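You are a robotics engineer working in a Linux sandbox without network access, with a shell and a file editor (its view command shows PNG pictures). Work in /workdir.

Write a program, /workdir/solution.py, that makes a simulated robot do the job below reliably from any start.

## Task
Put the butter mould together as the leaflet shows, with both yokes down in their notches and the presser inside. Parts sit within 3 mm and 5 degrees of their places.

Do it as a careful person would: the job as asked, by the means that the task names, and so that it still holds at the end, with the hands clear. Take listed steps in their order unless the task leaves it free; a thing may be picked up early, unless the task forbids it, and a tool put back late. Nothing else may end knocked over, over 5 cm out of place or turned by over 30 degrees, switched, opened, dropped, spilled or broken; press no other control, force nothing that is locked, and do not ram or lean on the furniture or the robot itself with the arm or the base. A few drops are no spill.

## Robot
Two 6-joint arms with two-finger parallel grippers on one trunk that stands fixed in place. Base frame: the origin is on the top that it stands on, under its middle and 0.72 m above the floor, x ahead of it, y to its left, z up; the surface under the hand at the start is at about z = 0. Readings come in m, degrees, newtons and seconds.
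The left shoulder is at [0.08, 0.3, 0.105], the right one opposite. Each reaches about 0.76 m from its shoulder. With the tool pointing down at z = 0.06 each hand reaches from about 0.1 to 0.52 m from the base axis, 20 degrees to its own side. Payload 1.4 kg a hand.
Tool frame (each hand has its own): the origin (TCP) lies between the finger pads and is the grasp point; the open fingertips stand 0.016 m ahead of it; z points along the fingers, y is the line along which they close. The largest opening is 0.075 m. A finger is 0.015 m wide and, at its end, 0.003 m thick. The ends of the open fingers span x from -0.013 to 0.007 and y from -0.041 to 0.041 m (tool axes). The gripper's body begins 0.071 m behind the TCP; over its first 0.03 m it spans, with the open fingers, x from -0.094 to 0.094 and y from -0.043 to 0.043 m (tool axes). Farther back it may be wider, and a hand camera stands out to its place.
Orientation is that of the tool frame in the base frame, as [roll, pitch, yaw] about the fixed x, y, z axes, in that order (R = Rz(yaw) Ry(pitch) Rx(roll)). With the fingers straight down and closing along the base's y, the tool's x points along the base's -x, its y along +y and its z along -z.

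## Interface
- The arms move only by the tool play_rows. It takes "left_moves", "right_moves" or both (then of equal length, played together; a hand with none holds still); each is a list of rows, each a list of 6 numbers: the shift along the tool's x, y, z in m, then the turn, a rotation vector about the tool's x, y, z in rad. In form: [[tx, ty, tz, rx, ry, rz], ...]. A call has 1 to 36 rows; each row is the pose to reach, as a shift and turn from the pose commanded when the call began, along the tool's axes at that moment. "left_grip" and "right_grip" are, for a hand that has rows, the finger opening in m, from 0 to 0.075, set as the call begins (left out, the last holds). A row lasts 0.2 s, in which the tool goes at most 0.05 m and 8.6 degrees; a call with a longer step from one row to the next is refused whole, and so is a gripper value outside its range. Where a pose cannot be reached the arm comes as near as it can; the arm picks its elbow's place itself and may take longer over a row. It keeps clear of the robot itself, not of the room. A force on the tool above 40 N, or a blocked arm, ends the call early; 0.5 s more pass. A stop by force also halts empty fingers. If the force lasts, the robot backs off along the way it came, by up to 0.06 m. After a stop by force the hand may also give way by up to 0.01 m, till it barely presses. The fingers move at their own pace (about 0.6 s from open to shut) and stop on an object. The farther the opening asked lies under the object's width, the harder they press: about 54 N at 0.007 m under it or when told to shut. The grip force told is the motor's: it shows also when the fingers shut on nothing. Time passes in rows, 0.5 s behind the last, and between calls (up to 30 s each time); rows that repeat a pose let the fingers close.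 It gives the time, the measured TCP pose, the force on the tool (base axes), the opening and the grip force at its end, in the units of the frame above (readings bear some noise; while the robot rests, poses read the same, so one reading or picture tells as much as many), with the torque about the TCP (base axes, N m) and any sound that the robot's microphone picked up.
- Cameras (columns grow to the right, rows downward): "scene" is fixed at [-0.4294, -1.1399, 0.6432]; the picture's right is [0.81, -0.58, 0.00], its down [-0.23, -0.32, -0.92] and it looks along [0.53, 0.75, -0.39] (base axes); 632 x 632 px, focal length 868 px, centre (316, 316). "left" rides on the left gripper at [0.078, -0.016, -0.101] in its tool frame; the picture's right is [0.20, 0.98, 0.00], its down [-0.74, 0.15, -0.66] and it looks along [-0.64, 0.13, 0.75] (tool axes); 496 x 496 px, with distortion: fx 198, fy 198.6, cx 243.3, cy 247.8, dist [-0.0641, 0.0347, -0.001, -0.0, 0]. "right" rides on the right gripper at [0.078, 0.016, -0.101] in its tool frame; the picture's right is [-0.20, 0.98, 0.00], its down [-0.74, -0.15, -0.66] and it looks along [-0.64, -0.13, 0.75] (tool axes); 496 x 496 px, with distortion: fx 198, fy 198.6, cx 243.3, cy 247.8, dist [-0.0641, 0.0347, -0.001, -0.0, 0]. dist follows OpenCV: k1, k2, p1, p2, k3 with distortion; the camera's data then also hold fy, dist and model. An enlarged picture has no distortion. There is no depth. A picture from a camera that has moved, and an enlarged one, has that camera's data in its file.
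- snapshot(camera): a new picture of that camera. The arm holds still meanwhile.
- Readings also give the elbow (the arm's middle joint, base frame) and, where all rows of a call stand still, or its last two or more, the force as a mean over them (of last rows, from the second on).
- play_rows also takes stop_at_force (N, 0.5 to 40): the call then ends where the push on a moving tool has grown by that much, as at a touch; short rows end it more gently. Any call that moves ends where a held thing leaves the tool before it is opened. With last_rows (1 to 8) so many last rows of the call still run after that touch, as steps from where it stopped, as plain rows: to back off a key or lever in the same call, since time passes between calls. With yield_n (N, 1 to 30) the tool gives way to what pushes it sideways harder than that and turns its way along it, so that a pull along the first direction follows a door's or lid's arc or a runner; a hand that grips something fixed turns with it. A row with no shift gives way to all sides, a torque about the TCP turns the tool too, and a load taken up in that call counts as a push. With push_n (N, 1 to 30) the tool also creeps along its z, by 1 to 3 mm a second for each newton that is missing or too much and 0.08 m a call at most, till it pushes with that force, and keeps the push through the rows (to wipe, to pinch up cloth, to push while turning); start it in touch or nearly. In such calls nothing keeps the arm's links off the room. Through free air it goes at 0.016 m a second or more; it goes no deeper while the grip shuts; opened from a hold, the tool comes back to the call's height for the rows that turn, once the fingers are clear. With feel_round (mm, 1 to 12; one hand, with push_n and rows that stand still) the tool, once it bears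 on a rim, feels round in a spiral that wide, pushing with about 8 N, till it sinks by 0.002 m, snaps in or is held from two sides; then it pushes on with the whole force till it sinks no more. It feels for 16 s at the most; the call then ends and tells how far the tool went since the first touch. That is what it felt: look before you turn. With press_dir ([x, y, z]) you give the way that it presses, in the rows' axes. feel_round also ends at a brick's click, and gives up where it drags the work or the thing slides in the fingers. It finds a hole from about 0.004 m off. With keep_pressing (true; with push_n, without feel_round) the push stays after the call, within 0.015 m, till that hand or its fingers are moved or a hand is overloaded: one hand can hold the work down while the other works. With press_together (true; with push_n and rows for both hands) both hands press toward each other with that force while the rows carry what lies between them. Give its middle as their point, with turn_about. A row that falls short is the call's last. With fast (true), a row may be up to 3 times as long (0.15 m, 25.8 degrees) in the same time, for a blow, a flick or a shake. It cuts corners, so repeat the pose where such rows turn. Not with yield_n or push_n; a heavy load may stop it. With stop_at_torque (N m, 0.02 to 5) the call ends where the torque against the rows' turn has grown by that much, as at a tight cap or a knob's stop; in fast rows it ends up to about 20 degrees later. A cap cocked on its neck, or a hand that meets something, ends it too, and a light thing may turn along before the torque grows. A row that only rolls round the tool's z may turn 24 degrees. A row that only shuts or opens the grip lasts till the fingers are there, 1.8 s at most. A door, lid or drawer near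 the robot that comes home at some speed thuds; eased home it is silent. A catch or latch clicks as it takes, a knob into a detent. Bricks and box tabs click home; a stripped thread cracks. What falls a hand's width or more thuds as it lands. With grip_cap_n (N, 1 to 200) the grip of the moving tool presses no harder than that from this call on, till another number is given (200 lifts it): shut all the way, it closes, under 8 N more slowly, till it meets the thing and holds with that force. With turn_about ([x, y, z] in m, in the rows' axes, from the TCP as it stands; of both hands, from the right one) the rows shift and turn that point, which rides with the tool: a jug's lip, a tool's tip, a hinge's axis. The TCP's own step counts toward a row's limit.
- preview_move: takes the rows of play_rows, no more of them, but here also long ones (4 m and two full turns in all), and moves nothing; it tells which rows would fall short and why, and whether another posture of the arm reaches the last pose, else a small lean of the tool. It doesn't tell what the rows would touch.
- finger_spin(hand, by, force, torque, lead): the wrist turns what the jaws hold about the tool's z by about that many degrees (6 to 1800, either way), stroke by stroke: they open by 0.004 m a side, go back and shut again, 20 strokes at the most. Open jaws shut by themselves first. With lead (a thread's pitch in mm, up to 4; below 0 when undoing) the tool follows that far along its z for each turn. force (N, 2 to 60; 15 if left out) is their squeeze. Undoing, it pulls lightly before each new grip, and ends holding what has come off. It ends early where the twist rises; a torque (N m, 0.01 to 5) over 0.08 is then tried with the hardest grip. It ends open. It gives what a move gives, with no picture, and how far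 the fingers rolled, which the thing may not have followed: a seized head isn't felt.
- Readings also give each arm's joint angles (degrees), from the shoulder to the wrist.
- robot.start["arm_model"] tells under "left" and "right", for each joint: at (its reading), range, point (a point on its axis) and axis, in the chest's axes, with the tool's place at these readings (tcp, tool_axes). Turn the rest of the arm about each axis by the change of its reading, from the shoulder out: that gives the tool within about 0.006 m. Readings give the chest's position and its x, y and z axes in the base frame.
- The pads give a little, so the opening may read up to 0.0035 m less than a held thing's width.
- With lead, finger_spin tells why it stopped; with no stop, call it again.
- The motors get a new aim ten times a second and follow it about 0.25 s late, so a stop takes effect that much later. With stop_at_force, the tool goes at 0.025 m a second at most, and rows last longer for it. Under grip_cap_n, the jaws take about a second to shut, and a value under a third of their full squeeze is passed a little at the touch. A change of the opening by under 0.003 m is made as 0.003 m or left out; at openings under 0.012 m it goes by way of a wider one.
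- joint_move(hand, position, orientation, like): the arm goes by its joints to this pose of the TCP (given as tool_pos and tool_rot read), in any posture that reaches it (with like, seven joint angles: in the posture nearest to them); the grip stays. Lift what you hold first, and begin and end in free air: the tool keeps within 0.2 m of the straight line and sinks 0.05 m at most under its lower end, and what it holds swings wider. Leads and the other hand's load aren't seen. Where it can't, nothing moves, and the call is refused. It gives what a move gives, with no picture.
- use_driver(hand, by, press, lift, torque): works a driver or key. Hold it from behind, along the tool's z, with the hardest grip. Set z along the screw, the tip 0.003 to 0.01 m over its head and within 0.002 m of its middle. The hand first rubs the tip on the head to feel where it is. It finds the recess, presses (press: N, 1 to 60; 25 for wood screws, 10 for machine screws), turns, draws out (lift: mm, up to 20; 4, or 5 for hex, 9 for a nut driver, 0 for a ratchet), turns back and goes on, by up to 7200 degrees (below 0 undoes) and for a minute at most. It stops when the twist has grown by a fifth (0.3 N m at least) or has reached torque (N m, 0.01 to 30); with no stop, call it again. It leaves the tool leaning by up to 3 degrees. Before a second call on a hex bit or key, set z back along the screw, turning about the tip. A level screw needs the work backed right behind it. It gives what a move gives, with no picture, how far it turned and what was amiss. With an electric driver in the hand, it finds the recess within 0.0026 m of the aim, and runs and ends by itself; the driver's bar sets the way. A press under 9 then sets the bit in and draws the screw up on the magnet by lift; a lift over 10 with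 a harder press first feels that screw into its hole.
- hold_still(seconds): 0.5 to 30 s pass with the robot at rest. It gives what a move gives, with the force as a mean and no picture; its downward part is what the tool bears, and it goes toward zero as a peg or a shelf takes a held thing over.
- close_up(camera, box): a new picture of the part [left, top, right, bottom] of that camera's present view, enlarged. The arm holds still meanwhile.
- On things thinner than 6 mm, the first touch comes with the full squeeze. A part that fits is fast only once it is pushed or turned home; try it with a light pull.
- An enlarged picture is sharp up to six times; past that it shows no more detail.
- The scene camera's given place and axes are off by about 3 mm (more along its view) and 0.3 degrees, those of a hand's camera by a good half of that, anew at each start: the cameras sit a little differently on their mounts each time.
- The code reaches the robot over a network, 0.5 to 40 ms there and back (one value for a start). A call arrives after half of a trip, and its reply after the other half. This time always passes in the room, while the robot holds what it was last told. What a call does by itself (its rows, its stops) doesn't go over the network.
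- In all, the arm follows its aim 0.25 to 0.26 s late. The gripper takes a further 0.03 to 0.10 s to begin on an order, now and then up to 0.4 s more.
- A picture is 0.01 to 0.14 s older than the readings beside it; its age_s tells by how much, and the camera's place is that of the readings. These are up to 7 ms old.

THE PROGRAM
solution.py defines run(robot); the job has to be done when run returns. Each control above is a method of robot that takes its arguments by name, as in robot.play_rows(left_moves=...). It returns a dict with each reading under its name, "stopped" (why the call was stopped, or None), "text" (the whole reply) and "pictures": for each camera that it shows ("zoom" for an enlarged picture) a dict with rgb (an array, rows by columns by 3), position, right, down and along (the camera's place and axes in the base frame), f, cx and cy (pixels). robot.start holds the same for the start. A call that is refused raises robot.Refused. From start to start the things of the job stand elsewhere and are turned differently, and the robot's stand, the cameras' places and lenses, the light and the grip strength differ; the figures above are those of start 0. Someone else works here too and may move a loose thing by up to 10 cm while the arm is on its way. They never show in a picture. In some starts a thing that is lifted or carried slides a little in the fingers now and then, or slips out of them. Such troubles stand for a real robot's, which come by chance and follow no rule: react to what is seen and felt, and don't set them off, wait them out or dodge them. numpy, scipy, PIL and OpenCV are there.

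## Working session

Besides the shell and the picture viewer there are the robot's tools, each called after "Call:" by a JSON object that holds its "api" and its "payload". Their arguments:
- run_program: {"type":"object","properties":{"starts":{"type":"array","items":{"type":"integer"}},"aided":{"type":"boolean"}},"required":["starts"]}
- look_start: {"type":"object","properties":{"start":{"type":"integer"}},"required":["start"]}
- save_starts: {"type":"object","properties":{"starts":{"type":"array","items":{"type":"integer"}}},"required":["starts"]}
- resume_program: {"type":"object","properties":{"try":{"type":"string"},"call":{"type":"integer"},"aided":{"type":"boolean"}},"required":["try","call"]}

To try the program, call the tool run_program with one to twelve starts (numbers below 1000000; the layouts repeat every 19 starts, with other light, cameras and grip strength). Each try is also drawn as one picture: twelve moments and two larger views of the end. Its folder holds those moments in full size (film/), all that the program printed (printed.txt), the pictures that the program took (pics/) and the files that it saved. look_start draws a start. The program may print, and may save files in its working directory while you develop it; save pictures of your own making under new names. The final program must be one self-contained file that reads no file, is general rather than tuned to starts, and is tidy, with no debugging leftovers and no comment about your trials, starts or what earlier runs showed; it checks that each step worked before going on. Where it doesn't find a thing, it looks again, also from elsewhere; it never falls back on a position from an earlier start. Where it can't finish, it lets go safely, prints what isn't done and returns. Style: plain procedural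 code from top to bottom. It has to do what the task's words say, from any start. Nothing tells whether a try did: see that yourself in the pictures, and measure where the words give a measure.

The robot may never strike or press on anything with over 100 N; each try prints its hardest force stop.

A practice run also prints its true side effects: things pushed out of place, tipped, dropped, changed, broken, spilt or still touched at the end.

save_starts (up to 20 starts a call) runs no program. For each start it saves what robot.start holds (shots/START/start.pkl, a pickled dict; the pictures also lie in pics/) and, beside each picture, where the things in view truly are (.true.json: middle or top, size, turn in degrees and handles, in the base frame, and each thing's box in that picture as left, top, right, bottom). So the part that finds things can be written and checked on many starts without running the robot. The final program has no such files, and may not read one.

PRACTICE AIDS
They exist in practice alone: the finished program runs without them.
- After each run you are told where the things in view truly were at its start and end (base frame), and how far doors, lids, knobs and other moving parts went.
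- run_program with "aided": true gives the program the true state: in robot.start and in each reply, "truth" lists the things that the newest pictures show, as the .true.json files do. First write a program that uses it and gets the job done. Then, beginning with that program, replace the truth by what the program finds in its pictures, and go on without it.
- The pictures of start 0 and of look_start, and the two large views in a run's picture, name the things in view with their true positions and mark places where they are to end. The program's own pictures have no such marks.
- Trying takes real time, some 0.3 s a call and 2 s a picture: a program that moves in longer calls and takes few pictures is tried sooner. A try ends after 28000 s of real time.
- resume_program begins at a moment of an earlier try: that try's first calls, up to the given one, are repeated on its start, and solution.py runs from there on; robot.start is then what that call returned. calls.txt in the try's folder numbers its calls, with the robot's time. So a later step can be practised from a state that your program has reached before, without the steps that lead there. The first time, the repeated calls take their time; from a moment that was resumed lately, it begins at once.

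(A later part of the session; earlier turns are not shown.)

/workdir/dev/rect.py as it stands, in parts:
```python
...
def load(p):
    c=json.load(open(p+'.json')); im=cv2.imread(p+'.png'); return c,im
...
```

```bash
cd /workdir; cat > dev/kin0.py <<'E'
import numpy as np
from scipy.spatial.transform import Rotation as Rot
def rx(a): c,s=np.cos(a),np.sin(a); return np.array([[1,0,0],[0,c,-s],[0,s,c]])
def ry(a): c,s=np.cos(a),np.sin(a); return np.array([[c,0,s],[0,1,0],[-s,0,c]])
def rz(a): c,s=np.cos(a),np.sin(a); return np.array([[c,-s,0],[s,c,0],[0,0,1]])
def pose(R=None,p=(0,0,0)):
    T=np.eye(4); T[:3,3]=p
    if R is not None: T[:3,:3]=R
    return T
SIGN={'right':np.array([1,1,1,1,1,1.]),'left':np.array([-1,1,1,1,-1,-1.])}
P=dict(x0=.06,y0=.3,z0=.105,r0=.02,L1=.264,L2=.245,O2=.06,L3=.074,L4=.166,OX=.044)
def q_of(r,h):
    a=np.array(r[h+'_joint angles'])[[0,1,3,4,5,6]]; a[4]-=90
    return np.radians(a)*SIGN[h]
def fk(h,q,P=P):
    T=pose(rz(q[0]),(P['x0'],P['y0']*(1 if h=='left' else -1),P['z0']))@pose(ry(q[1]),(P['r0'],0,0))@pose(ry(q[2]),(0,0,P['L1']))@pose(ry(q[3]),(-P['O2'],0,P['L2']))@pose(rx(q[4]),(0,0,P['L3']))@pose(rz(q[5]))@pose(None,(P['OX'],0,P['L4']))
    return T
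def ik(h,T,P=P):
    R=T[:3,:3]; W=T[:3,3]-R[:,2]*P['L4']-R[:,0]*P['OX']-(P['x0'],P['y0']*(1 if h=='left' else -1),P['z0'])
    q1=np.arctan2(W[1],W[0]); M=rz(-q1)@R
    phi=np.arctan2(M[0,2],M[2,2])%(2*np.pi); q5=-np.arcsin(M[1,2]); q6=np.arctan2(M[1,0],M[1,1])
    r=np.hypot(W[0],W[1])-P['r0']-P['L3']*np.sin(phi); z=W[2]-P['L3']*np.cos(phi)
    L2=np.hypot(P['L2'],P['O2']); a0=np.arctan2(P['O2'],P['L2'])
    c=(r*r+z*z-P['L1']**2-L2**2)/(2*P['L1']*L2); e=np.arccos(c)
    q2=np.arctan2(r,z)-np.arctan2(L2*np.sin(e),P['L1']+L2*np.cos(e)); q3=e+a0
    return np.array([q1,q2,q3,phi-q2-q3,q5,q6])
def T_of(r,h): return pose(Rot.from_euler('xyz',r[h+'_tool_rot'],degrees=True).as_matrix(),r[h+'_tool_pos'])
def row(A,B):
    D=np.linalg.inv(A)@B
    return list(D[:3,3])+list(Rot.from_matrix(D[:3,:3]).as_rotvec())
E
cat > solution.py <<'E'
import sys; sys.path.insert(0,'/workdir/dev')
from kin0 import *
import pickle
def run(robot):
    log=[]
    h='right'
    def jm(q):
        T=fk(h,q); r=robot.joint_move(hand=h,position=list(T[:3,3]),orientation=list(Rot.from_matrix(T[:3,:3]).as_euler('xyz',degrees=True)))
        log.append(('jm',q.copy(),r)); return T
    def mv(T0,qs,tag):
        Ts=[fk(h,q) for q in qs]
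        r=robot.play_rows(**{h+'_moves':[row(T0,T) for T in Ts]}); log.append((tag,qs[-1].copy(),r)); return Ts[-1]
    for q0 in ([0,30,72,70,0,0],[30,50,50,55,20,60],[-20,10,90,72,-15,-50]):
        q0=np.radians(q0); T=jm(q0)
        for k in range(3): T=mv(T,[q0]*2,'hold')
        q=q0.copy()
        for sgn,n in ((1,8),(-1,14),(1,12)):
            for k in range(n):
                q=q+sgn*np.radians(.3)*np.array([1,1,-1,1,1,1]); T=mv(T,[q]*2,'step')
            for k in range(2): T=mv(T,[q]*5,'hold')
    pickle.dump(log,open('log.pkl','wb'))
E
python3 - <<'E'
import sys; sys.path.insert(0,'dev')
from kin0 import *
import pickle
for s in range(19):
    d=pickle.load(open(f'shots/{s}/start.pkl','rb'))
    o=[]
    for h in ('left','right'):
        q=q_of(d,h); o+=list(np.array(row(T_of(d,h),fk(h,q)))*[1e3,1e3,1e3,57.3,57.3,57.3])
    print(s,np.round(o,1), np.round(np.degrees(ik('right',T_of(d,'right'))-q_of(d,'right')),2))
E
```

```text
0 [ 0.1  0.1 -0.2 -0.   0.  -0.  -0.4  0.3 -0.1  0.  -0.1 -0. ] [-0.05 -0.    0.04  0.05 -0.01 -0.05]
1 [ 0.2 -0.  -0.5 -0.   0.  -0.1  0.3  0.1 -0.7  0.   0.  -0.1] [-0.03  0.04  0.09 -0.15 -0.01  0.07]
2 [ 0.2  0.1 -0.2 -0.   0.1 -0.  -0.   0.  -0.1  0.   0.  -0.1] [-0.02 -0.02  0.05 -0.04 -0.01  0.08]
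3 [ 0.  -0.4 -0.5 -0.  -0.1  0.   0.1 -0.2 -0.4  0.  -0.   0.1] [ 0.06 -0.01  0.12 -0.07  0.02 -0.03]
4 [-0.4 -0.2 -0.4 -0.  -0.1  0.  -0.1 -0.  -0.3  0.   0.   0.1] [ 0.01 -0.05  0.13 -0.09 -0.01 -0.09]
5 [ 0.1 -0.2 -0.5 -0.   0.  -0.  -0.3 -0.1 -0.6 -0.  -0.1 -0. ] [ 0.02  0.01  0.13 -0.04  0.    0.02]
6 [-0.1 -0.5 -0.2 -0.   0.  -0.  -0.2  0.   0.2  0.   0.   0. ] [-0.   -0.05  0.03  0.01 -0.01 -0.  ]
7 [ 0.2  0.1 -0.4 -0.   0.  -0.  -0.  -0.3 -0.4  0.  -0.  -0.1] [ 0.02 -0.02  0.12 -0.07  0.01  0.13]
8 [ 0.1 -0.2 -0.2 -0.   0.  -0.   0.   0.2 -0.5  0.   0.   0. ] [-0.03 -0.02  0.15 -0.14 -0.01 -0.03]
9 [ 0.   0.2 -0.1 -0.   0.1 -0.   0.2 -0.2 -0.6  0.  -0.1 -0. ] [ 0.02  0.13 -0.05  0.01 -0.01  0.02]
10 [ 0.2 -0.3 -0.4 -0.   0.  -0.  -0.4 -0.1 -0.3  0.  -0.1 -0. ] [ 0.01 -0.01  0.11 -0.01 -0.01  0.01]
11 [-0.2  0.6 -0.4 -0.   0.  -0.   0.2  0.1 -0.4  0.   0.   0. ] [-0.02  0.02  0.06 -0.09 -0.01 -0.02]
12 [-0.1  0.3 -0.8 -0.   0.  -0.   0.1 -0.4 -0.6  0.   0.   0. ] [ 0.06 -0.    0.14 -0.14 -0.01  0.06]
13 [ 0.2 -0.3 -0.5 -0.   0.  -0.   0.3  0.1 -0.5  0.   0.   0. ] [-0.02  0.06  0.02 -0.08 -0.01 -0.02]
14 [-0.2 -0.3 -0.7 -0.  -0.1  0.   0.1 -0.1 -0.4  0.   0.   0. ] [ 0.01 -0.    0.09 -0.1  -0.01  0.01]
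15 [ 0.2  0.1 -0.2 -0.   0.  -0.   0.2  0.3 -0.4 -0.1  0.1  0. ] [-0.01 -0.06  0.16 -0.21  0.09 -0.01]
16 [-0.2 -0.1 -0.2 -0.  -0.1  0.   0.1 -0.2 -0.2  0.   0.   0. ] [ 0.03  0.02  0.02 -0.05 -0.    0.03]
17 [-0.2 -0.2 -0.1 -0.   0.   0.1 -0.2  0.2 -0.3 -0.1 -0.1  0.1] [ 0.03  0.03  0.04  0.02  0.1  -0.07]
18 [-0.   0.  -0.7  0.  -0.1  0.   0.4 -0.5  0.3  0.   0.1  0. ] [ 0.07 -0.01 -0.06 -0.03 -0.01  0.07]
```

Call:
{"api": "run_program", "payload": {"starts": [1,2], "aided": true}}

```text
start 1: the program ran to its end; ended at 133 s after 132 calls; force stops 0; side effects: none; picture: runs/004_start1/film.png
truly, at the start (base frame, m): carved mould base middle [0.379, 0.052, 0.011], turned -180.0 degrees; mould side middle [0.345, 0.268, 0.046], turned 0.0 degrees; mould end middle [0.325, -0.184, 0.046], turned -90.0 degrees; mould yoke middle [0.325, 0.373, 0.019], turned -76.0 degrees; mould side middle [0.345, 0.212, 0.046], turned 0.0 degrees; mould end middle [0.325, -0.236, 0.046], turned -90.0 degrees; mould yoke middle [0.148, 0.054, 0.019], turned 87.0 degrees; butter presser middle [0.412, -0.105, 0.05], turned 25.0 degrees; butter crock middle [0.695, -0.46, 0.045], turned -90.0 degrees; leaflet middle [0.669, 0.058, 0.133], turned -88.0 degrees; cream crock middle [0.685, 0.5, 0.075], turned -90.0 degrees
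truly, at the end (base frame, m): carved mould base middle [0.379, 0.052, 0.011], turned -180.0 degrees; mould side middle [0.345, 0.268, 0.046], turned 0.0 degrees; mould end middle [0.325, -0.184, 0.046], turned -90.0 degrees; mould yoke middle [0.325, 0.373, 0.019], turned -76.0 degrees; mould side middle [0.345, 0.212, 0.046], turned 0.0 degrees; mould end middle [0.325, -0.236, 0.046], turned -90.0 degrees; mould yoke middle [0.148, 0.054, 0.019], turned 87.0 degrees; butter presser middle [0.412, -0.105, 0.05], turned 25.0 degrees; butter crock middle [0.695, -0.46, 0.045], turned -90.0 degrees; leaflet middle [0.669, 0.058, 0.133], turned -88.0 degrees; cream crock middle [0.685, 0.5, 0.075], turned -90.0 degrees

start 2: the program ran to its end; ended at 135 s after 132 calls; force stops 1, the hardest at 40 N; side effects: none; picture: runs/004_start2/film.png
truly, at the start (base frame, m): carved mould base middle [0.299, -0.201, 0.011], turned -135.0 degrees; mould side middle [0.345, 0.118, 0.046], turned 0.0 degrees; mould end middle [0.325, -0.334, 0.046], turned -90.0 degrees; mould yoke middle [0.168, 0.181, 0.019], turned 124.0 degrees; mould side middle [0.345, 0.062, 0.046], turned 0.0 degrees; mould end middle [0.325, -0.386, 0.046], turned -90.0 degrees; mould yoke middle [0.349, -0.02, 0.019], turned -122.0 degrees; butter presser middle [0.303, -0.484, 0.05], turned -167.0 degrees; leaflet middle [0.58, -0.271, 0.133], turned -84.0 degrees; cream crock middle [0.685, 0.35, 0.075], turned -90.0 degrees; butter crock middle [0.695, -0.61, 0.045], turned -90.0 degrees
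truly, at the end (base frame, m): carved mould base middle [0.299, -0.201, 0.011], turned -135.0 degrees; mould side middle [0.345, 0.118, 0.046], turned 0.0 degrees; mould end middle [0.325, -0.334, 0.046], turned -90.0 degrees; mould yoke middle [0.168, 0.181, 0.019], turned 124.0 degrees; mould side middle [0.345, 0.062, 0.046], turned 0.0 degrees; mould end middle [0.325, -0.386, 0.046], turned -90.0 degrees; mould yoke middle [0.349, -0.02, 0.019], turned -122.0 degrees; butter presser middle [0.303, -0.484, 0.05], turned -167.0 degrees; leaflet middle [0.601, -0.254, 0.133], turned -88.0 degrees; cream crock middle [0.685, 0.35, 0.075], turned -90.0 degrees; butter crock middle [0.695, -0.61, 0.045], turned -90.0 degrees
```

```bash
cd /workdir; python3 - <<'E'
import sys; sys.path.insert(0,'dev')
from kin0 import *
import pickle
np.set_printoptions(precision=2,suppress=True,linewidth=200)
log=pickle.load(open('runs/004_start1/log.pkl','rb'))
for tag,q,r in log[:90]:
    qm=ik('right',T_of(r,'right'))
    print(tag,r['t'],'%.1f'%np.degrees(q[0]),np.degrees(qm-q),r['right_wrist_force'],r['right_moment'],r['stopped'] or '')
E
```

```text
jm 0.8 0.0 [ 0.35 -0.89  1.23  2.65 -0.63  0.74] [-4.2, 0.4, -2.3] [0.04, 0.08, -0.03] 
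hold 1.8 0.0 [ 0.27 -0.76  0.88  0.77 -0.62  0.66] [-5.4, 0.5, -2.1] [0.06, 0.05, -0.05] 
hold 2.7 0.0 [ 0.27 -0.74  0.82  0.81 -0.62  0.66] [-6.0, 0.3, -1.1] [0.0, 0.05, 0.03] 
hold 3.6 0.0 [ 0.25 -0.71  0.78  0.82 -0.62  0.65] [-4.8, 0.6, -0.8] [0.06, 0.03, -0.03] 
step 4.5 0.3 [-0.05 -1.07  1.16  0.4  -0.92  0.35] [-4.6, 0.0, -2.0] [0.03, 0.04, -0.02] 
step 5.4 0.6 [-0.11 -1.12  0.96  0.06 -0.81  0.09] [-5.9, -0.7, -1.9] [0.04, 0.0, -0.03] 
step 6.3 0.9 [-0.33 -0.99  0.88 -0.19 -0.7  -0.14] [-5.1, 0.3, -1.5] [0.03, 0.0, 0.04] 
step 7.3 1.2 [-0.55 -0.85  0.65 -0.3  -0.69 -0.36] [-5.0, -0.5, -1.3] [0.06, -0.05, 0.04] 
step 8.2 1.5 [-0.45 -1.16  0.93 -0.55 -0.78 -0.56] [-3.4, -0.5, -1.1] [0.01, 0.0, 0.02] 
step 9.1 1.8 [-0.5  -0.99  0.98 -0.37 -0.88 -0.8 ] [-5.8, -0.4, -1.9] [0.04, -0.03, 0.03] 
step 10.0 2.1 [-0.3  -1.13  1.18 -0.61 -0.73 -0.61] [-6.0, 0.3, -1.2] [0.02, -0.01, 0.01] 
step 10.9 2.4 [-0.38 -1.32  1.41 -0.74 -0.69 -0.49] [-6.1, -1.0, -2.9] [0.03, -0.04, 0.04] 
hold 12.4 2.4 [-0.37 -1.29  1.37 -0.73 -0.69 -0.48] [-5.7, -1.0, -1.6] [0.06, 0.01, 0.06] 
hold 14.0 2.4 [-0.35 -1.26  1.31 -0.69 -0.69 -0.46] [-5.0, -1.4, -2.0] [0.01, -0.03, 0.03] 
step 14.9 2.1 [-0.08 -0.96  0.79 -0.18 -0.39 -0.19] [-6.1, 0.1, -2.2] [0.03, -0.02, 0.04] 
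step 15.8 1.8 [-0.07 -0.68  0.54 -0.01 -0.2   0.02] [-0.4, 0.1, 0.2] [-0.02, 0.05, -0.04] 
step 16.7 1.5 [ 0.16 -0.41  0.29  0.27  0.11  0.35] [-1.6, -0.4, 0.0] [0.02, 0.03, -0.02] 
step 17.6 1.2 [ 0.22 -0.06 -0.15  0.36  0.4   0.51] [2.3, 0.1, 0.6] [0.0, 0.02, -0.07] 
step 18.5 0.9 [ 0.48  0.24 -0.45  0.66  0.7   0.77] [2.3, 1.3, 0.8] [0.0, 0.07, -0.04] 
step 19.5 0.6 [ 0.38  0.49 -0.21  0.34  0.63  0.47] [2.3, 1.1, 0.6] [-0.04, 0.02, -0.04] 
step 20.4 0.3 [ 0.45  0.83 -0.6   0.68  0.8   0.54] [3.2, 1.0, 0.9] [-0.03, 0.02, -0.07] 
step 21.3 -0.0 [ 0.38  1.05 -0.37  0.33  0.77  0.57] [5.1, 0.1, 1.1] [-0.01, 0.01, -0.03] 
step 22.2 -0.3 [ 0.36  1.45 -0.83  0.68  0.84  0.66] [4.3, 0.8, 1.3] [-0.07, 0.03, -0.04] 
step 23.1 -0.6 [ 0.39  1.48 -0.51  0.54  0.77  0.39] [5.0, 0.3, 1.4] [-0.07, 0.03, -0.02] 
step 24.0 -0.9 [ 0.52  1.58 -0.62  0.54  1.08  0.72] [5.0, -0.1, 1.1] [-0.11, -0.01, 0.0] 
step 25.0 -1.2 [ 0.4   1.51 -0.6   0.4   0.7   0.51] [5.8, 0.8, 1.8] [-0.01, 0.04, -0.02] 
step 25.9 -1.5 [ 0.64  1.36 -0.46  0.4   0.91  0.85] [5.3, -0.1, 1.4] [-0.03, 0.04, -0.04] 
step 26.8 -1.8 [ 0.49  1.38 -0.51  0.34  0.9   0.51] [5.1, 0.8, 1.8] [-0.05, 0.05, -0.04] 
hold 28.3 -1.8 [ 0.48  1.39 -0.49  0.32  0.7   0.5 ] [4.1, 1.4, 1.4] [-0.07, 0.04, -0.02] 
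hold 29.8 -1.8 [ 0.48  1.36 -0.47  0.33  0.7   0.5 ] [3.8, 0.1, 0.5] [-0.04, 0.03, -0.02] 
step 30.7 -1.5 [ 0.24  1.11 -0.2   0.01  0.41  0.25] [3.5, 0.1, -0.3] [-0.02, 0.03, 0.0] 
step 31.7 -1.2 [-0.05  0.78  0.17 -0.33  0.11 -0.03] [-0.1, 0.6, -0.8] [-0.06, -0.07, 0.04] 
step 32.6 -0.9 [-0.11  0.45  0.51 -0.65 -0.08 -0.29] [-0.8, 0.1, -1.7] [0.0, -0.05, 0.01] 
step 33.5 -0.6 [-0.16  0.24  0.51 -0.34 -0.31 -0.16] [-4.7, -0.2, -2.9] [0.04, -0.04, 0.05] 
step 34.4 -0.3 [-0.46 -0.03  0.74 -0.5  -0.59 -0.35] [-4.0, -1.3, -4.3] [0.01, -0.04, 0.0] 
step 35.3 -0.0 [-0.26 -0.38  1.03 -0.65 -0.56 -0.46] [-3.9, -0.6, -2.1] [0.06, -0.01, 0.0] 
step 36.2 0.3 [-0.38 -0.68  1.31 -0.93 -0.74 -0.58] [-3.8, -0.7, -1.5] [0.05, 0.01, 0.03] 
step 37.2 0.6 [-0.4  -0.96  1.29 -0.73 -0.69 -0.5 ] [-3.9, -0.4, -1.7] [0.03, -0.04, 0.02] 
step 38.1 0.9 [-0.41 -1.32  1.44 -0.72 -0.68 -0.72] [-5.0, -0.2, -2.7] [0.07, -0.04, 0.03] 
step 39.0 1.2 [-0.54 -1.23  1.35 -0.82 -0.63 -0.64] [-5.3, -0.3, -1.3] [0.06, -0.06, 0.05] 
step 39.9 1.5 [-0.49 -0.9   0.79 -0.38 -0.7  -0.7 ] [-5.8, -1.0, -1.6] [0.05, -0.03, 0.05] 
step 40.8 1.8 [-0.36 -1.22  1.13 -0.59 -0.74 -0.47] [-4.9, -0.9, -1.5] [0.07, -0.03, 0.06] 
hold 42.4 1.8 [-0.36 -1.2   1.09 -0.57 -0.73 -0.37] [-5.2, -0.6, -1.6] [-0.01, 0.02, 0.02] 
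hold 43.9 1.8 [-0.31 -1.16  1.02 -0.53 -0.62 -0.32] [-4.4, 0.1, -2.2] [0.03, -0.04, 0.08] 
jm 45.0 30.0 [ 1.21 -1.04  1.74  1.2  -3.35 -5.7 ] [-7.0, -0.3, -2.6] [-0.15, 0.01, 0.02] 
hold 45.9 30.0 [ 0.04 -1.01  0.8   0.84 -0.85 -0.37] [-6.5, -3.6, -1.5] [-0.03, 0.06, 0.06] 
hold 46.8 30.0 [ 0.03 -0.97  0.72  0.88 -0.86 -0.37] [-6.2, -3.8, -1.5] [-0.01, 0.02, 0.04] 
hold 47.7 30.0 [ 0.03 -0.91  0.61  0.96 -0.81 -0.27] [-6.6, -4.3, -2.0] [0.03, 0.05, 0.04] 
step 48.6 30.3 [-0.14 -1.18  0.83  0.68 -1.07 -0.38] [-5.0, -4.0, -1.2] [-0.03, 0.08, 0.05] 
step 49.5 30.6 [-0.27 -1.39  0.91  0.39 -0.7  -0.63] [-3.2, -3.1, -0.1] [0.01, 0.08, 0.04] 
step 50.4 30.9 [-0.29 -1.64  1.3  -0.   -0.8  -0.7 ] [-4.4, -3.0, 0.0] [0.01, 0.04, 0.05] 
step 51.4 31.2 [-0.28 -1.55  1.63 -0.42 -1.   -0.7 ] [-6.3, -4.6, -2.3] [-0.01, 0.04, 0.07] 
step 52.3 31.5 [-0.33 -1.71  1.82 -0.8  -1.   -0.67] [-4.9, -3.6, -0.9] [0.03, 0.05, 0.04] 
step 53.2 31.8 [-0.37 -1.11  0.75 -0.55 -1.06 -0.66] [-6.3, -6.0, -2.0] [0.02, -0.03, 0.05] 
step 54.1 32.1 [-0.37 -1.33  0.83 -0.68 -1.03 -0.65] [-2.0, -2.7, -0.7] [0.04, 0.04, 0.04] 
step 55.0 32.4 [-0.26 -1.31  1.34 -1.15 -0.66 -0.73] [-6.1, -4.8, -2.1] [0.04, -0.03, 0.08] 
hold 56.5 32.4 [-0.28 -1.09  0.99 -0.74 -0.75 -0.61] [-6.4, -4.8, -1.6] [0.01, -0.04, 0.05] 
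hold 58.0 32.4 [-0.25 -1.1   1.02 -0.8  -0.65 -0.62] [-6.4, -4.8, -1.9] [0.03, 0.01, 0.06] 
step 59.0 32.1 [-0.01 -0.61  0.29 -0.15 -0.29 -0.24] [-4.5, -4.1, -1.5] [0.09, -0.05, 0.01] 
step 59.9 31.8 [ 0.09 -0.45  0.29  0.   -0.11  0.  ] [3.5, 2.3, 1.6] [-0.03, 0.03, 0.02] 
step 60.8 31.5 [ 0.29 -0.12 -0.04  0.26  0.15  0.2 ] [1.0, 1.2, 1.5] [-0.01, 0.01, 0.0] 
step 61.7 31.2 [ 0.37  0.21 -0.44  0.63  0.44  0.48] [2.4, 3.7, 2.1] [0.0, 0.05, -0.03] 
step 62.6 30.9 [ 0.39  0.46 -0.65  0.81  0.79  0.66] [3.2, 4.2, 2.2] [-0.06, 0.02, -0.05] 
step 63.8 30.6 [ 0.36  0.83 -1.05  0.89  0.56  0.66] [5.0, 4.0, 1.8] [-0.06, 0.05, -0.05] 
step 64.7 30.3 [ 0.4   1.08 -0.94  0.95  0.73  0.71] [4.9, 3.2, 1.8] [-0.05, 0.03, -0.05] 
step 65.8 30.0 [ 0.51  1.38 -0.63  0.63  0.93  0.59] [6.2, 4.5, 1.5] [-0.04, 0.02, -0.06] 
step 66.7 29.7 [ 0.46  1.55 -0.25  0.58  0.99  0.53] [1.5, 1.9, -0.3] [-0.03, 0.0, -0.02] 
step 67.6 29.4 [ 0.25  1.66 -0.22  0.2   0.69  0.42] [6.7, 4.0, 0.6] [-0.05, 0.04, -0.03] 
step 68.5 29.1 [ 0.42  1.87 -0.36  0.38  0.94  0.59] [3.6, 2.3, 0.3] [0.02, 0.04, -0.03] 
step 69.5 28.8 [ 0.3   1.83 -0.9   0.73  0.68  0.57] [5.8, 4.8, 1.7] [-0.02, -0.01, -0.02] 
step 70.4 28.5 [ 0.27  1.66 -0.53  0.7   0.7   0.56] [6.0, 4.5, 1.9] [-0.01, 0.04, -0.07] 
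step 71.3 28.2 [ 0.32  1.88 -0.63  0.78  0.73  0.47] [4.9, 3.2, 0.4] [-0.03, 0.02, -0.04] 
hold 72.8 28.2 [ 0.32  1.89 -0.65  0.81  0.73  0.47] [4.8, 2.9, 1.2] [-0.04, 0.02, -0.03] 
hold 74.3 28.2 [ 0.31  1.87 -0.65  0.81  0.73  0.46] [4.4, 2.4, 0.2] [-0.01, 0.03, -0.06] 
step 75.2 28.5 [ 0.    1.49 -0.23  0.38  0.37  0.12] [5.1, 4.9, 0.8] [-0.04, 0.04, -0.03] 
step 76.1 28.8 [-0.08  1.22  0.04  0.12  0.12 -0.06] [1.7, 0.2, -1.0] [0.01, -0.01, -0.01] 
step 77.1 29.1 [-0.3   1.03  0.12 -0.08 -0.18 -0.38] [1.5, 0.2, -1.0] [-0.04, -0.02, 0.01] 
step 78.0 29.4 [-0.3   0.67  0.53 -0.39 -0.44 -0.58] [2.4, 1.2, -0.5] [0.02, 0.02, 0.06] 
step 78.9 29.7 [-0.28  0.37  0.81 -0.7  -0.7  -0.7 ] [3.0, 1.7, 0.2] [0.0, 0.03, 0.04] 
step 79.8 30.0 [-0.34  0.06  1.2  -0.89 -0.81 -0.64] [-4.0, -2.5, -3.0] [0.04, -0.04, 0.01] 
step 80.7 30.3 [-0.32 -0.33  1.57 -1.07 -0.85 -0.58] [-3.7, -3.7, -1.3] [0.03, -0.02, 0.08] 
step 81.6 30.6 [-0.14 -0.67  0.78 -0.51 -0.68 -0.49] [-5.7, -4.1, -1.9] [0.06, -0.03, 0.06] 
step 82.5 30.9 [-0.3  -0.87  0.87 -0.54 -0.83 -0.52] [-1.4, -1.7, 0.3] [0.02, -0.02, 0.06] 
step 83.5 31.2 [-0.19 -1.12  0.59 -0.36 -0.84 -0.54] [-6.3, -4.4, -1.7] [0.04, -0.01, 0.06] 
step 84.4 31.5 [-0.45 -1.41  0.92 -0.65 -1.08 -0.7 ] [-5.0, -4.4, -1.3] [0.06, -0.04, 0.04] 
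step 85.3 31.8 [-0.25 -1.41  1.24 -0.81 -0.72 -0.57] [-6.5, -5.3, -1.9] [0.08, -0.02, 0.04] 
hold 86.8 31.8 [-0.23 -1.4   1.22 -0.85 -0.62 -0.59] [-6.0, -4.3, -1.8] [0.03, -0.02, 0.06] 
hold 88.3 31.8 [-0.21 -1.36  1.15 -0.81 -0.62 -0.57] [-6.9, -4.1, -1.6] [0.07, 0.0, 0.05] 
jm 89.7 -20.0 [ 0.21  1.06 -1.23 -0.64  2.66  5.62] [2.3, -0.9, 1.0] [-0.04, -0.02, 0.02] 
hold 90.6 -20.0 [ 0.05  1.07 -0.98 -0.36  0.7   0.66] [2.7, -2.0, 1.8] [-0.02, -0.03, 0.01] 
```

```bash
cd /workdir; cat > solution.py <<'E'
import sys; sys.path.insert(0,'/workdir/dev')
from kin0 import *
import pickle, cv2
def run(robot):
    log=[]; cmd={}
    truth=robot.start['truth']
    def jm(h,q):
        T=fk(h,q); r=robot.joint_move(hand=h,position=list(T[:3,3]),orientation=list(Rot.from_matrix(T[:3,:3]).as_euler('xyz',degrees=True))); cmd[h]=q
    def mv(h,q):
        q0=cmd[h]; n=int(np.abs(q-q0).max()/np.radians(4.5))+2
        qs=[q0+(q-q0)*k/n for k in range(1,n+1)]+[q]*3
        while qs:
            c,qs=qs[:36],qs[36:]
            r=robot.play_rows(**{h+'_moves':[row(fk(h,cmd[h]),fk(h,x)) for x in c]}); cmd[h]=c[-1]
            if r['stopped'] or 'short' in r['text']: print(r['text'])
        return r
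    D=np.radians
    for h in ('left','right'): jm(h,D([0,5,88,82,0,0]))
    mv('left',D([70,0,92,80,0,0])); mv('right',D([-70,0,92,80,0,0]))
    sc=robot.snapshot(camera='scene')['pictures']['scene']; log.append(('scene',None,None,sc))
    for t in truth:
        if 'crock' in t['name'] or 'leaf' in t['name']: continue
        p=np.array(t['centre'])-sc['position']; z=p@sc['along']; u=p@sc['right']/z*sc['f']+sc['cx']; v=p@sc['down']/z*sc['f']+sc['cy']
        w=max(53,sc['f']/z*np.linalg.norm(t['size'])*.58)
        if not(w<u<632-w and w<v<632-w): continue
        log.append(('zoom',t,None,robot.close_up(camera='scene',box=[int(u-w),int(v-w),int(u+w),int(v+w)])['pictures']['zoom']))
    B=[t for t in truth if 'base' in t['name']][0]
    rng=np.random.default_rng(0)
    for h,s in (('left',1),('right',-1)):
        n=0
        for k in range(20000):
            if n>=16: break
            q=D(rng.uniform([-80,-15,55,50,-30,-110],[80,40,110,85,30,110]))
            T=fk(h,q); p=T[:3,3]
            if not(.14<p[2]<.22 and .15<p[0]<.40): continue
            C=T@np.array([.078,0,-.101,1]); d=T[:3,:3].T@(np.array(B['centre'])-C[:3])
            if not(-.7<d[0]/d[2]<-.1 and abs(d[1]/d[2])<.6 and 0<d[2]<.36): continue
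            if min(fk(h,cmd[h]+(q-cmd[h])*a)[2,3] for a in np.linspace(0,1,10))<.135: continue
            r=mv(h,q); n+=1
            log.append((h,q,r,robot.snapshot(camera=h)['pictures'][h]))
        mv(h,D([70*s,0,92,80,0,0]))
    pickle.dump((truth,log),open('log.pkl','wb'))
E
```

```text
(no output)
```

Call:
{"api": "run_program", "payload": {"starts": [1,11,12,8], "aided": true}}

```text
start 1: the program ran to its end; ended at 160 s after 79 calls; force stops 0; side effects: none; picture: runs/005_start1/film.png
truly, at the start (base frame, m): carved mould base middle [0.379, 0.052, 0.011], turned -180.0 degrees; mould side middle [0.345, 0.268, 0.046], turned 0.0 degrees; mould end middle [0.325, -0.184, 0.046], turned -90.0 degrees; mould yoke middle [0.325, 0.373, 0.019], turned -76.0 degrees; mould side middle [0.345, 0.212, 0.046], turned 0.0 degrees; mould end middle [0.325, -0.236, 0.046], turned -90.0 degrees; mould yoke middle [0.148, 0.054, 0.019], turned 87.0 degrees; butter presser middle [0.412, -0.105, 0.05], turned 25.0 degrees; butter crock middle [0.695, -0.46, 0.045], turned -90.0 degrees; leaflet middle [0.669, 0.058, 0.133], turned -88.0 degrees; cream crock middle [0.685, 0.5, 0.075], turned -90.0 degrees
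truly, at the end (base frame, m): carved mould base middle [0.379, 0.052, 0.011], turned -180.0 degrees; mould side middle [0.345, 0.268, 0.046], turned 0.0 degrees; mould end middle [0.325, -0.184, 0.046], turned -90.0 degrees; mould yoke middle [0.325, 0.373, 0.019], turned -76.0 degrees; mould side middle [0.345, 0.212, 0.046], turned 0.0 degrees; mould end middle [0.325, -0.236, 0.046], turned -90.0 degrees; mould yoke middle [0.148, 0.054, 0.019], turned 87.0 degrees; butter presser middle [0.412, -0.105, 0.05], turned 25.0 degrees

start 11: the program ran to its end; ended at 181 s after 80 calls; force stops 0; side effects: none; picture: runs/005_start11/film.png
truly, at the start (base frame, m): carved mould base middle [0.429, -0.135, 0.011], turned 175.0 degrees; mould side middle [0.345, 0.168, 0.046], turned 0.0 degrees; mould end middle [0.325, -0.284, 0.046], turned -90.0 degrees; mould yoke middle [0.359, 0.266, 0.019], turned 176.0 degrees; mould side middle [0.345, 0.112, 0.046], turned 0.0 degrees; mould end middle [0.325, -0.336, 0.046], turned -90.0 degrees; mould yoke middle [0.21, -0.036, 0.019], turned 84.0 degrees; butter presser middle [0.243, -0.546, 0.05], turned -10.0 degrees; cream crock middle [0.685, 0.4, 0.075], turned -90.0 degrees; leaflet middle [0.678, -0.115, 0.133], turned -93.0 degrees; butter crock middle [0.695, -0.56, 0.045], turned -90.0 degrees
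truly, at the end (base frame, m): carved mould base middle [0.429, -0.135, 0.011], turned 175.0 degrees; mould side middle [0.345, 0.168, 0.046], turned 0.0 degrees; mould end middle [0.325, -0.284, 0.046], turned -90.0 degrees; mould yoke middle [0.359, 0.266, 0.019], turned 176.0 degrees; mould side middle [0.345, 0.112, 0.046], turned 0.0 degrees; mould end middle [0.325, -0.336, 0.046], turned -90.0 degrees; mould yoke middle [0.21, -0.036, 0.019], turned 84.0 degrees; butter presser middle [0.243, -0.546, 0.05], turned -10.0 degrees

start 12: the program ran to its end; ended at 152 s after 79 calls; force stops 0; side effects: none; picture: runs/005_start12/film.png
truly, at the start (base frame, m): carved mould base middle [0.386, -0.007, 0.011], turned -29.0 degrees; mould side middle [0.345, 0.268, 0.046], turned 0.0 degrees; mould end middle [0.325, -0.184, 0.046], turned -90.0 degrees; mould yoke middle [0.138, 0.438, 0.019], turned 82.0 degrees; mould side middle [0.345, 0.212, 0.046], turned 0.0 degrees; mould end middle [0.325, -0.236, 0.046], turned -90.0 degrees; mould yoke middle [0.326, 0.374, 0.019], turned -25.0 degrees; butter presser middle [0.303, -0.376, 0.05], turned 55.0 degrees; butter crock middle [0.695, -0.46, 0.045], turned -90.0 degrees; cream crock middle [0.685, 0.5, 0.075], turned -90.0 degrees; leaflet middle [0.675, 0.05, 0.133], turned -95.0 degrees
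truly, at the end (base frame, m): carved mould base middle [0.386, -0.007, 0.011], turned -29.0 degrees; mould side middle [0.345, 0.268, 0.046], turned 0.0 degrees; mould end middle [0.325, -0.184, 0.046], turned -90.0 degrees; mould yoke middle [0.138, 0.438, 0.019], turned 82.0 degrees; mould side middle [0.345, 0.212, 0.046], turned 0.0 degrees; mould end middle [0.325, -0.236, 0.046], turned -90.0 degrees; mould yoke middle [0.326, 0.374, 0.019], turned -25.0 degrees; butter presser middle [0.303, -0.376, 0.05], turned 55.0 degrees

start 8: the program ran to its end; ended at 178 s after 81 calls; force stops 0; side effects: none; picture: runs/005_start8/film.png
truly, at the start (base frame, m): carved mould base middle [0.319, -0.154, 0.011], turned 117.0 degrees; mould side middle [0.345, 0.118, 0.046], turned 0.0 degrees; mould end middle [0.325, -0.334, 0.046], turned -90.0 degrees; mould yoke middle [0.148, 0.163, 0.019], turned -57.0 degrees; mould side middle [0.345, 0.062, 0.046], turned 0.0 degrees; mould end middle [0.325, -0.386, 0.046], turned -90.0 degrees; mould yoke middle [0.443, 0.243, 0.019], turned -61.0 degrees; butter presser middle [0.326, -0.543, 0.05], turned 92.0 degrees; cream crock middle [0.685, 0.35, 0.075], turned -90.0 degrees; leaflet middle [0.658, -0.111, 0.133], turned -100.0 degrees; butter crock middle [0.695, -0.61, 0.045], turned -90.0 degrees
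truly, at the end (base frame, m): carved mould base middle [0.319, -0.154, 0.011], turned 117.0 degrees; mould side middle [0.345, 0.118, 0.046], turned 0.0 degrees; mould end middle [0.325, -0.334, 0.046], turned -90.0 degrees; mould yoke middle [0.148, 0.163, 0.019], turned -57.0 degrees; mould side middle [0.345, 0.062, 0.046], turned 0.0 degrees; mould end middle [0.325, -0.386, 0.046], turned -90.0 degrees; mould yoke middle [0.443, 0.243, 0.019], turned -61.0 degrees; butter presser middle [0.326, -0.543, 0.05], turned 92.0 degrees
```

```bash
cd /workdir; python3 - <<'E'
import pickle,cv2,numpy as np
truth,log=pickle.load(open('runs/005_start11/log.pkl','rb'))
H=[l[3]['rgb'][:,:,::-1] for l in log if l[0] in('left','right')]
print(len(H))
ims=H[0:12:4]+H[16:28:4]
cv2.imwrite('dev/a.png',np.vstack([np.hstack(ims[:3]),np.hstack(ims[3:6])]))
E
```

```text
32
```

View /workdir/dev/a.png

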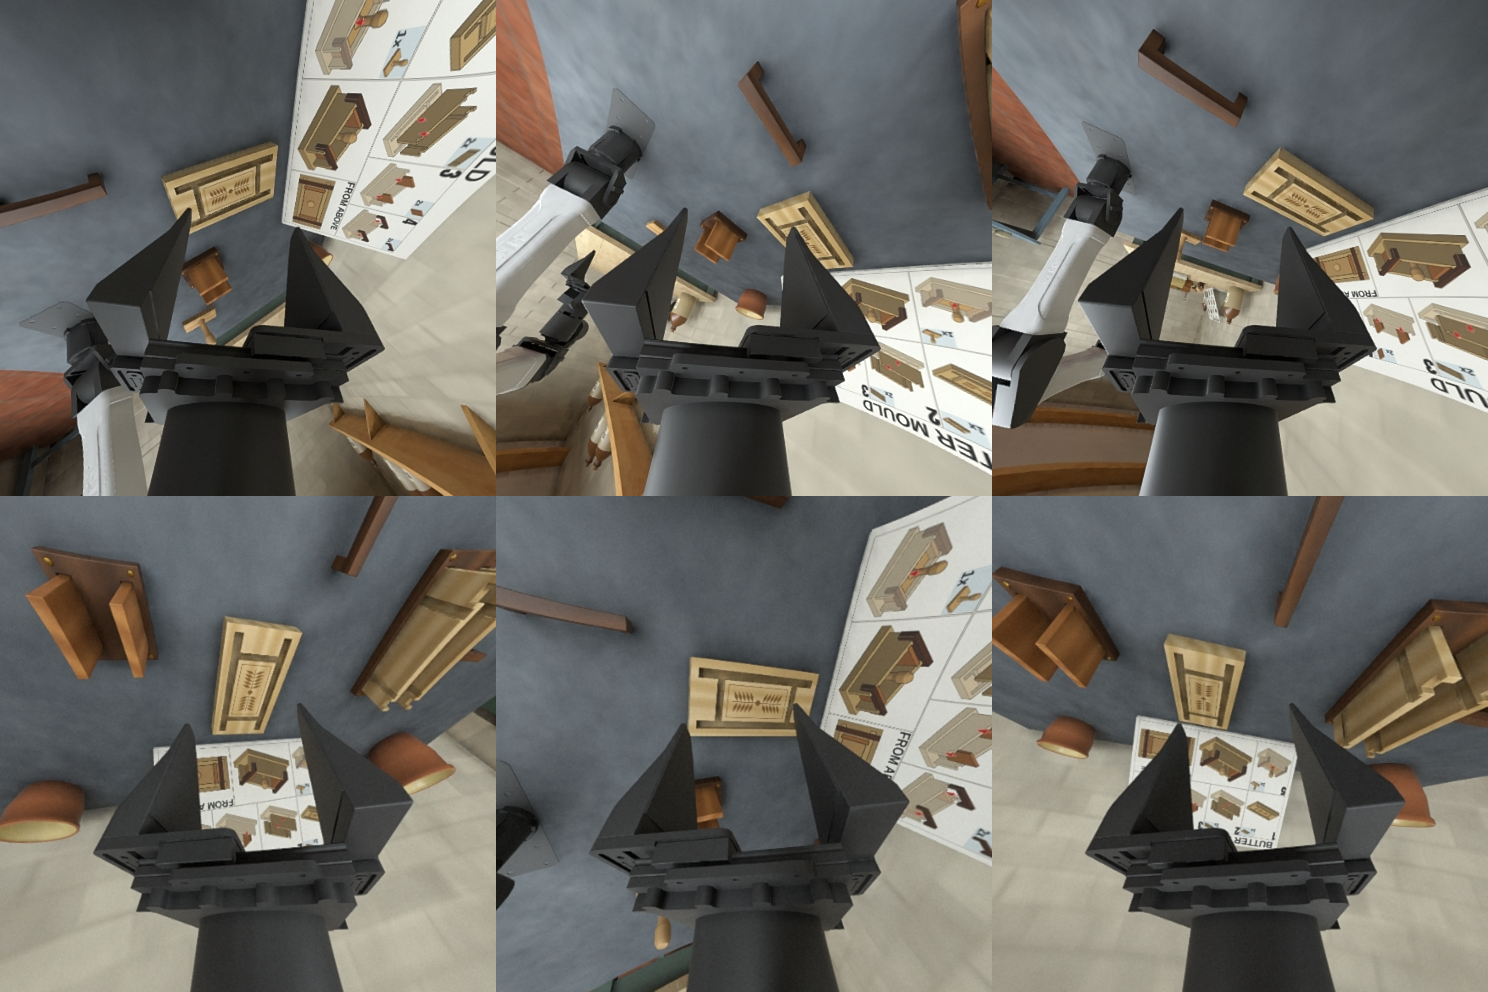

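```bash
cd /workdir; cat > dev/vis0.py <<'E'
import numpy as np, cv2, itertools
from kin0 import *
inv=np.linalg.inv
def solid(add,cut=(),step=.003):
    add=np.array(add,float).reshape(-1,3,2)/1e3; cut=np.array(cut,float).reshape(-1,3,2)/1e3
    g=[np.unique(np.concatenate([add[:,a].ravel(),cut[:,a].ravel()])) for a in range(3)]
    mid=np.stack(np.meshgrid(*[(x[1:]+x[:-1])/2 for x in g],indexing='ij'),-1)[...,None,:]
    ins=lambda b:((mid>b[:,:,0])&(mid<b[:,:,1])).all(-1).any(-1)
    full=ins(add)&~ins(cut)
    boxes=[]; left=full.copy()
    for i in np.argwhere(full):
        if not left[tuple(i)]: continue
        j=i+1
        for a in range(3):
            while j[a]<full.shape[a]:
                k=j.copy(); k[a]+=1
                if not full[i[0]:k[0],i[1]:k[1],i[2]:k[2]].all(): break
                j=k
        left[i[0]:j[0],i[1]:j[1],i[2]:j[2]]=False
        boxes.append([[g[a][i[a]],g[a][j[a]]] for a in range(3)])
    pad=np.pad(full,1); edges=[]
    for a in range(3):
        b,c=(a+1)%3,(a+2)%3; V=pad.transpose(a,b,c)
        for j,k in itertools.product(range(len(g[b])),range(len(g[c]))):
            code=(V[:,j:j+2,k:k+2].reshape(-1,4)*[1,2,4,8]).sum(1); i=0
            for v,run in itertools.groupby(code):
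                n=len(list(run))
                if v in (1,2,4,8,7,11,13,14):
                    p=np.zeros((2,3)); p[:,a]=g[a][i-1],g[a][i+n-1]; p[:,b]=g[b][j]; p[:,c]=g[c][k]
                    bit=int(np.log2(v if v in(1,2,4,8) else 15-v)); s=1 if v in(1,2,4,8) else -1
                    o=np.zeros(3); o[b]=s*(1-2*(bit>>1)); o[c]=s*(1-2*(bit&1))
                    edges.append((p,o,s))
                i+=n
    return dict(boxes=np.array(boxes),edges=edges)
def sample(S,step=.003,counts=None):
    P,Tn,O,C,cs=[],[],[],[],[]
    for k,(p,o,s) in enumerate(S['edges']):
        L=np.linalg.norm(p[1]-p[0]); n=counts[k] if counts else max(2,int(L/step)); cs.append(n)
        t=(np.arange(n)+1)/(n+1)
        P.append(p[0]+t[:,None]*(p[1]-p[0])); Tn+= [(p[1]-p[0])/L]*n; O+=[o]*n; C+=[s]*n
    S.update(pts=np.vstack(P),tan=np.array(Tn),out=np.array(O),convex=np.array(C)>0,counts=cs); return S
def view(p):
    im=cv2.GaussianBlur(p['rgb'].astype('f4'),(0,0),.7)
    R=np.array([p['right'],p['down'],p['along']]).T; u,_,vt=np.linalg.svd(R)
    return dict(img=np.log(im+12),rgb=p['rgb'],T=pose(u@vt,p['position']),f=np.array([p['f'],p.get('fy',p['f'])]),c=np.array([p['cx'],p['cy']])-.5,dist=p.get('dist',np.zeros(5)))
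def tf(T,P): return P@T[:3,:3].T+T[:3,3]
def proj(v,X):
    x=X[:,:2]/np.maximum(X[:,2:],1e-3); k1,k2,p1,p2,k3=v['dist']; r=np.minimum((x*x).sum(1,keepdims=True),4); a,b=x[:,:1],x[:,1:]
    return (x*(1+k1*r+k2*r*r+k3*r**3)+np.hstack([2*p1*a*b+p2*(r+2*a*a),p1*(r+2*b*b)+2*p2*a*b]))*v['f']+v['c']
def blocked(eye,P,bodies):
    out=np.zeros(len(P),bool)
    for S,T in bodies:
        Ti=inv(T); e=tf(Ti,eye[None])[0]; d=tf(Ti,P)-e; d[np.abs(d)<1e-9]=1e-9
        t=(S['boxes'][None]-e[None,None,:,None])/d[:,None,:,None]
        n=t.min(-1).max(-1); f=t.max(-1).min(-1)
        out|=((n<f)&(n<1)&(f>0)).any(1)
    return out
def seek(v,uv,nrm,R):
    s=np.arange(-R-1,R+1.01,.5); tg=nrm[:,::-1]*[1,-1]; prof=0
    for k in(-1.5,0,1.5):
        m=(uv[:,None]+s[None,:,None]*nrm[:,None]+k*tg[:,None]).astype('f4')
        prof=prof+cv2.remap(v['img'],m[...,0],m[...,1],cv2.INTER_CUBIC,borderMode=cv2.BORDER_REPLICATE)/3
    g=np.linalg.norm(prof[:,2:]-prof[:,:-2],axis=-1); s=s[1:-1]
    pk=(g[:,1:-1]>=g[:,2:])&(g[:,1:-1]>g[:,:-2])
    sc=np.where(pk,np.minimum(g[:,1:-1],.15)*np.exp(-.5*(s[1:-1]/(.6*R))**2),0)
    j=sc.argmax(1)+1; i=np.arange(len(j)); a,b,c=g[i,j-1],g[i,j],g[i,j+1]
    off=s[j]+.25*(a-c)/np.minimum(a-2*b+c,-1e-6)
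    return off,np.where(sc.max(1)>0,b,0)
def step(T,d): return T@pose(Rot.from_rotvec(d[3:]).as_matrix(),d[:3])
def draw(v,bodies,scale=1,only=None):
    im=cv2.resize(np.ascontiguousarray(v['rgb'][:,:,::-1]),None,fx=scale,fy=scale,interpolation=cv2.INTER_CUBIC)
    for S,T in bodies:
        P=tf(T,S['pts']); ok=~blocked(v['T'][:3,3],tf(T,S['pts']+S['out']*1e-4),bodies); X=tf(inv(v['T']),P[ok]); X=X[X[:,2]>.01]
        for u in proj(v,X):
            if abs(u).max()<5000: cv2.circle(im,tuple(np.round(((u+.5)*scale-.5)*4).astype(int)),4,(0,255,0),-1,cv2.LINE_AA,2)
    return im
E
cat > dev/dims.py <<'E'
import sys; sys.path.insert(0,'dev')
from vis0 import *
import pickle,glob
def sym(f): return [f(s) for s in(1,-1)]
def iv(c,w): return [c-w/2,c+w/2]
M={'base':(dict(L=204,W=108,gl=184.8,gy=36,gw=12.8,gd=10,cx=60,cw=10.8),lambda d:[(solid([[iv(0,d['L']),iv(0,d['W']),[0,22]]],sym(lambda s:[iv(0,d['gl']),iv(s*d['gy'],d['gw']),[22-d['gd'],22]])+sym(lambda s:[iv(s*d['cx'],d['cw']),iv(0,2*d['gy']),[22-d['gd'],22]])),np.eye(4))],['L']),
'yoke':(dict(L=108.8,w=14,H=38,inner=84.8,bar=12),lambda d:[(solid([[iv(0,d['w']),iv(0,d['L']),[0,d['H']]]],[[iv(0,d['w']),iv(0,d['inner']),[0,d['H']-d['bar']]]]),np.eye(4))],['L']),
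'pres':(dict(L=108,W=58,H=12),lambda d:[(solid([[iv(0,d['L']),iv(0,d['W']),[0,d['H']]]]),np.eye(4))],['L']),
'side':(dict(L=184,t=12,hx=60,hw=10.8,hd=4,nx=78,nw=15,nd=8,sep=56,RL=212,RW=86,RH=18,z=8,ry=0),lambda d:[(solid([[iv(0,d['L']),iv(0,d['t']),[0,75]]],sym(lambda s:[iv(s*d['hx'],d['hw']),[-d['t']/2,-d['t']/2+d['hd']],[0,75]])+sym(lambda s:[iv(s*d['nx'],d['nw']),iv(0,d['t']),[75-d['nd'],75]])),pose(None,(0,s*d['sep']/2e3,d['z']/1e3))) for s in(1,-1)]+[(solid([[iv(0,d['RL']),iv(d['ry'],d['RW']),[0,d['RH']]]]),np.eye(4))],['L']),
' end':(dict(L=67.2,t=10,sep=52,RL=95,RW=82,RH=18,z=8),lambda d:[(solid([[iv(0,d['L']),iv(0,d['t']),[0,75]]]),pose(None,(0,s*d['sep']/2e3,d['z']/1e3))) for s in(1,-1)]+[(solid([[iv(0,d['RL']),iv(0,d['RW']),[0,d['RH']]]]),np.eye(4))],['sep'])}
key=sys.argv[1]; d0,mk,fixed=M[key]
for a in sys.argv[2:]: k,x=a.split('='); d0[k]=float(x)
V=[]
for f in sorted(glob.glob('runs/005_*/log.pkl')):
    truth,log=pickle.load(open(f,'rb'))
    for k,t,_,p in log:
        if k=='zoom' and key in t['name']:
            c=np.array(t['centre']); yaw=t['yaw']
            if key in('side',' end'): c=np.mean([x['centre'] for x in truth if key in x['name']],0); yaw=0
            v=view(p); v['B']=pose(rz(np.radians(yaw)),(c[0],c[1],0)); V.append(v)
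def build(d,counts=None):
    b=mk(d); return [(sample(S,.003,counts[i] if counts else None),T) for i,(S,T) in enumerate(b)]
def allp(b): return np.vstack([tf(T,S['pts']) for S,T in b])
d=dict(d0); free=[k for k in d if k not in fixed]
# coarse shift
for v in V:
    b=build(d); bb=[(S,v['B']@T) for S,T in b]
    P=allp(bb); ok=~blocked(v['T'][:3,3],np.vstack([tf(T,S['pts']+S['out']*1e-4) for S,T in bb]),bb)
    uv=proj(v,tf(inv(v['T']),P[ok])); im=cv2.GaussianBlur(v['img'],(0,0),2)
    G=np.minimum(np.sqrt((cv2.Sobel(im,5,1,0)**2+cv2.Sobel(im,5,0,1)**2).sum(-1)),.25)
    best=max(((G[np.clip(uv[:,1]+dy,0,631).astype(int),np.clip(uv[:,0]+dx,0,631).astype(int)].sum(),dx,dy) for dx in range(-70,71,2) for dy in range(-70,71,2)))
    z=tf(inv(v['T']),P).mean(0)[2]; v['B'][:3,3]+=v['T'][:3,:3]@np.array([best[1]*z/v['f'][0],best[2]*z/v['f'][0],0])
for it,R in enumerate([12,12,12,8,8,8,6,6,4,4,3,3,3,3]):
    b=build(d); cn=[S['counts'] for S,T in b]; P=allp(b); Tn=np.vstack([S['tan'] for S,T in b]); O=np.vstack([S['out'] for S,T in b])
    dP=[(allp(build({**d,k:d[k]+.01},cn))-P)/.01 for k in free]
    n=len(free)+6*len(V); H=np.eye(n)*1e-3; g=np.zeros(n)
    for i,v in enumerate(V):
        C=inv(v['T'])@v['B']; ok=~blocked(inv(C)[:3,3],P+O*1e-4,b); p=P[ok]
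        uv=proj(v,tf(C,p)); t=proj(v,tf(C,p+Tn[ok]*1e-3))-uv; t/=np.linalg.norm(t,axis=1)[:,None]; nr=t[:,::-1]*[1,-1]
        off,st=seek(v,uv,nr,R); w=np.clip(st/.05,0,1)**2/(1+(off/(R/4))**2)*((uv>5)&(uv<627)).all(1)
        J=np.zeros((len(p),n))
        for k in range(len(free)): J[:,k]=((proj(v,tf(C,p+dP[k][ok]*.1))-uv)*nr).sum(1)/.1
        for k in range(6): J[:,len(free)+6*i+k]=((proj(v,tf(step(C,np.eye(6)[k]*1e-5),p))-uv)*nr).sum(1)/1e-2
        H+=J.T@(J*w[:,None]); g+=J.T@(w*off); j=len(free)+6*i; H[j+3,j+3]+=.1; H[j+4,j+4]+=.1
    x=np.linalg.solve(H,g)
    if it>1:
        for k,kk in enumerate(free): d[kk]+=x[k]
    for i,v in enumerate(V): v['B']=step(v['B'],x[len(free)+6*i:][:6]*1e-3)
print(len(V),{k:round(float(x),2) for k,x in d.items()})
b=build(d); ims=[draw(v,[(S,v['B']@T) for S,T in b]) for v in V][:3]
cv2.imwrite(f'dev/dim_{key.strip()}.png',np.hstack(ims))
E
for k in base yoke pres side ' end'; do python3 dev/dims.py "$k"; done; python3 -c "
import cv2,numpy as np
cv2.imwrite('dev/a.png',np.vstack([cv2.imread(f'dev/dim_{k}.png')[:,:1896] for k in('side','end')]))"
```

```text
4 {'L': 204.0, 'W': 108.15, 'gl': 184.37, 'gy': 36.02, 'gw': 12.67, 'gd': 9.73, 'cx': 59.95, 'cw': 10.74}
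8 {'L': 108.8, 'w': 13.7, 'H': 37.6, 'inner': 85.63, 'bar': 15.29}
4 {'L': 108.0, 'W': 57.91, 'H': 12.96}
8 {'L': 184.0, 't': 11.98, 'hx': 60.18, 'hw': 11.24, 'hd': 4.01, 'nx': 78.3, 'nw': 15.3, 'nd': 8.08, 'sep': 56.2, 'RL': 212.38, 'RW': 86.23, 'RH': 17.04, 'z': 7.19, 'ry': -0.04}
8 {'L': 66.41, 't': 9.88, 'sep': 52.0, 'RL': 94.74, 'RW': 79.87, 'RH': 17.05, 'z': 7.0}
```

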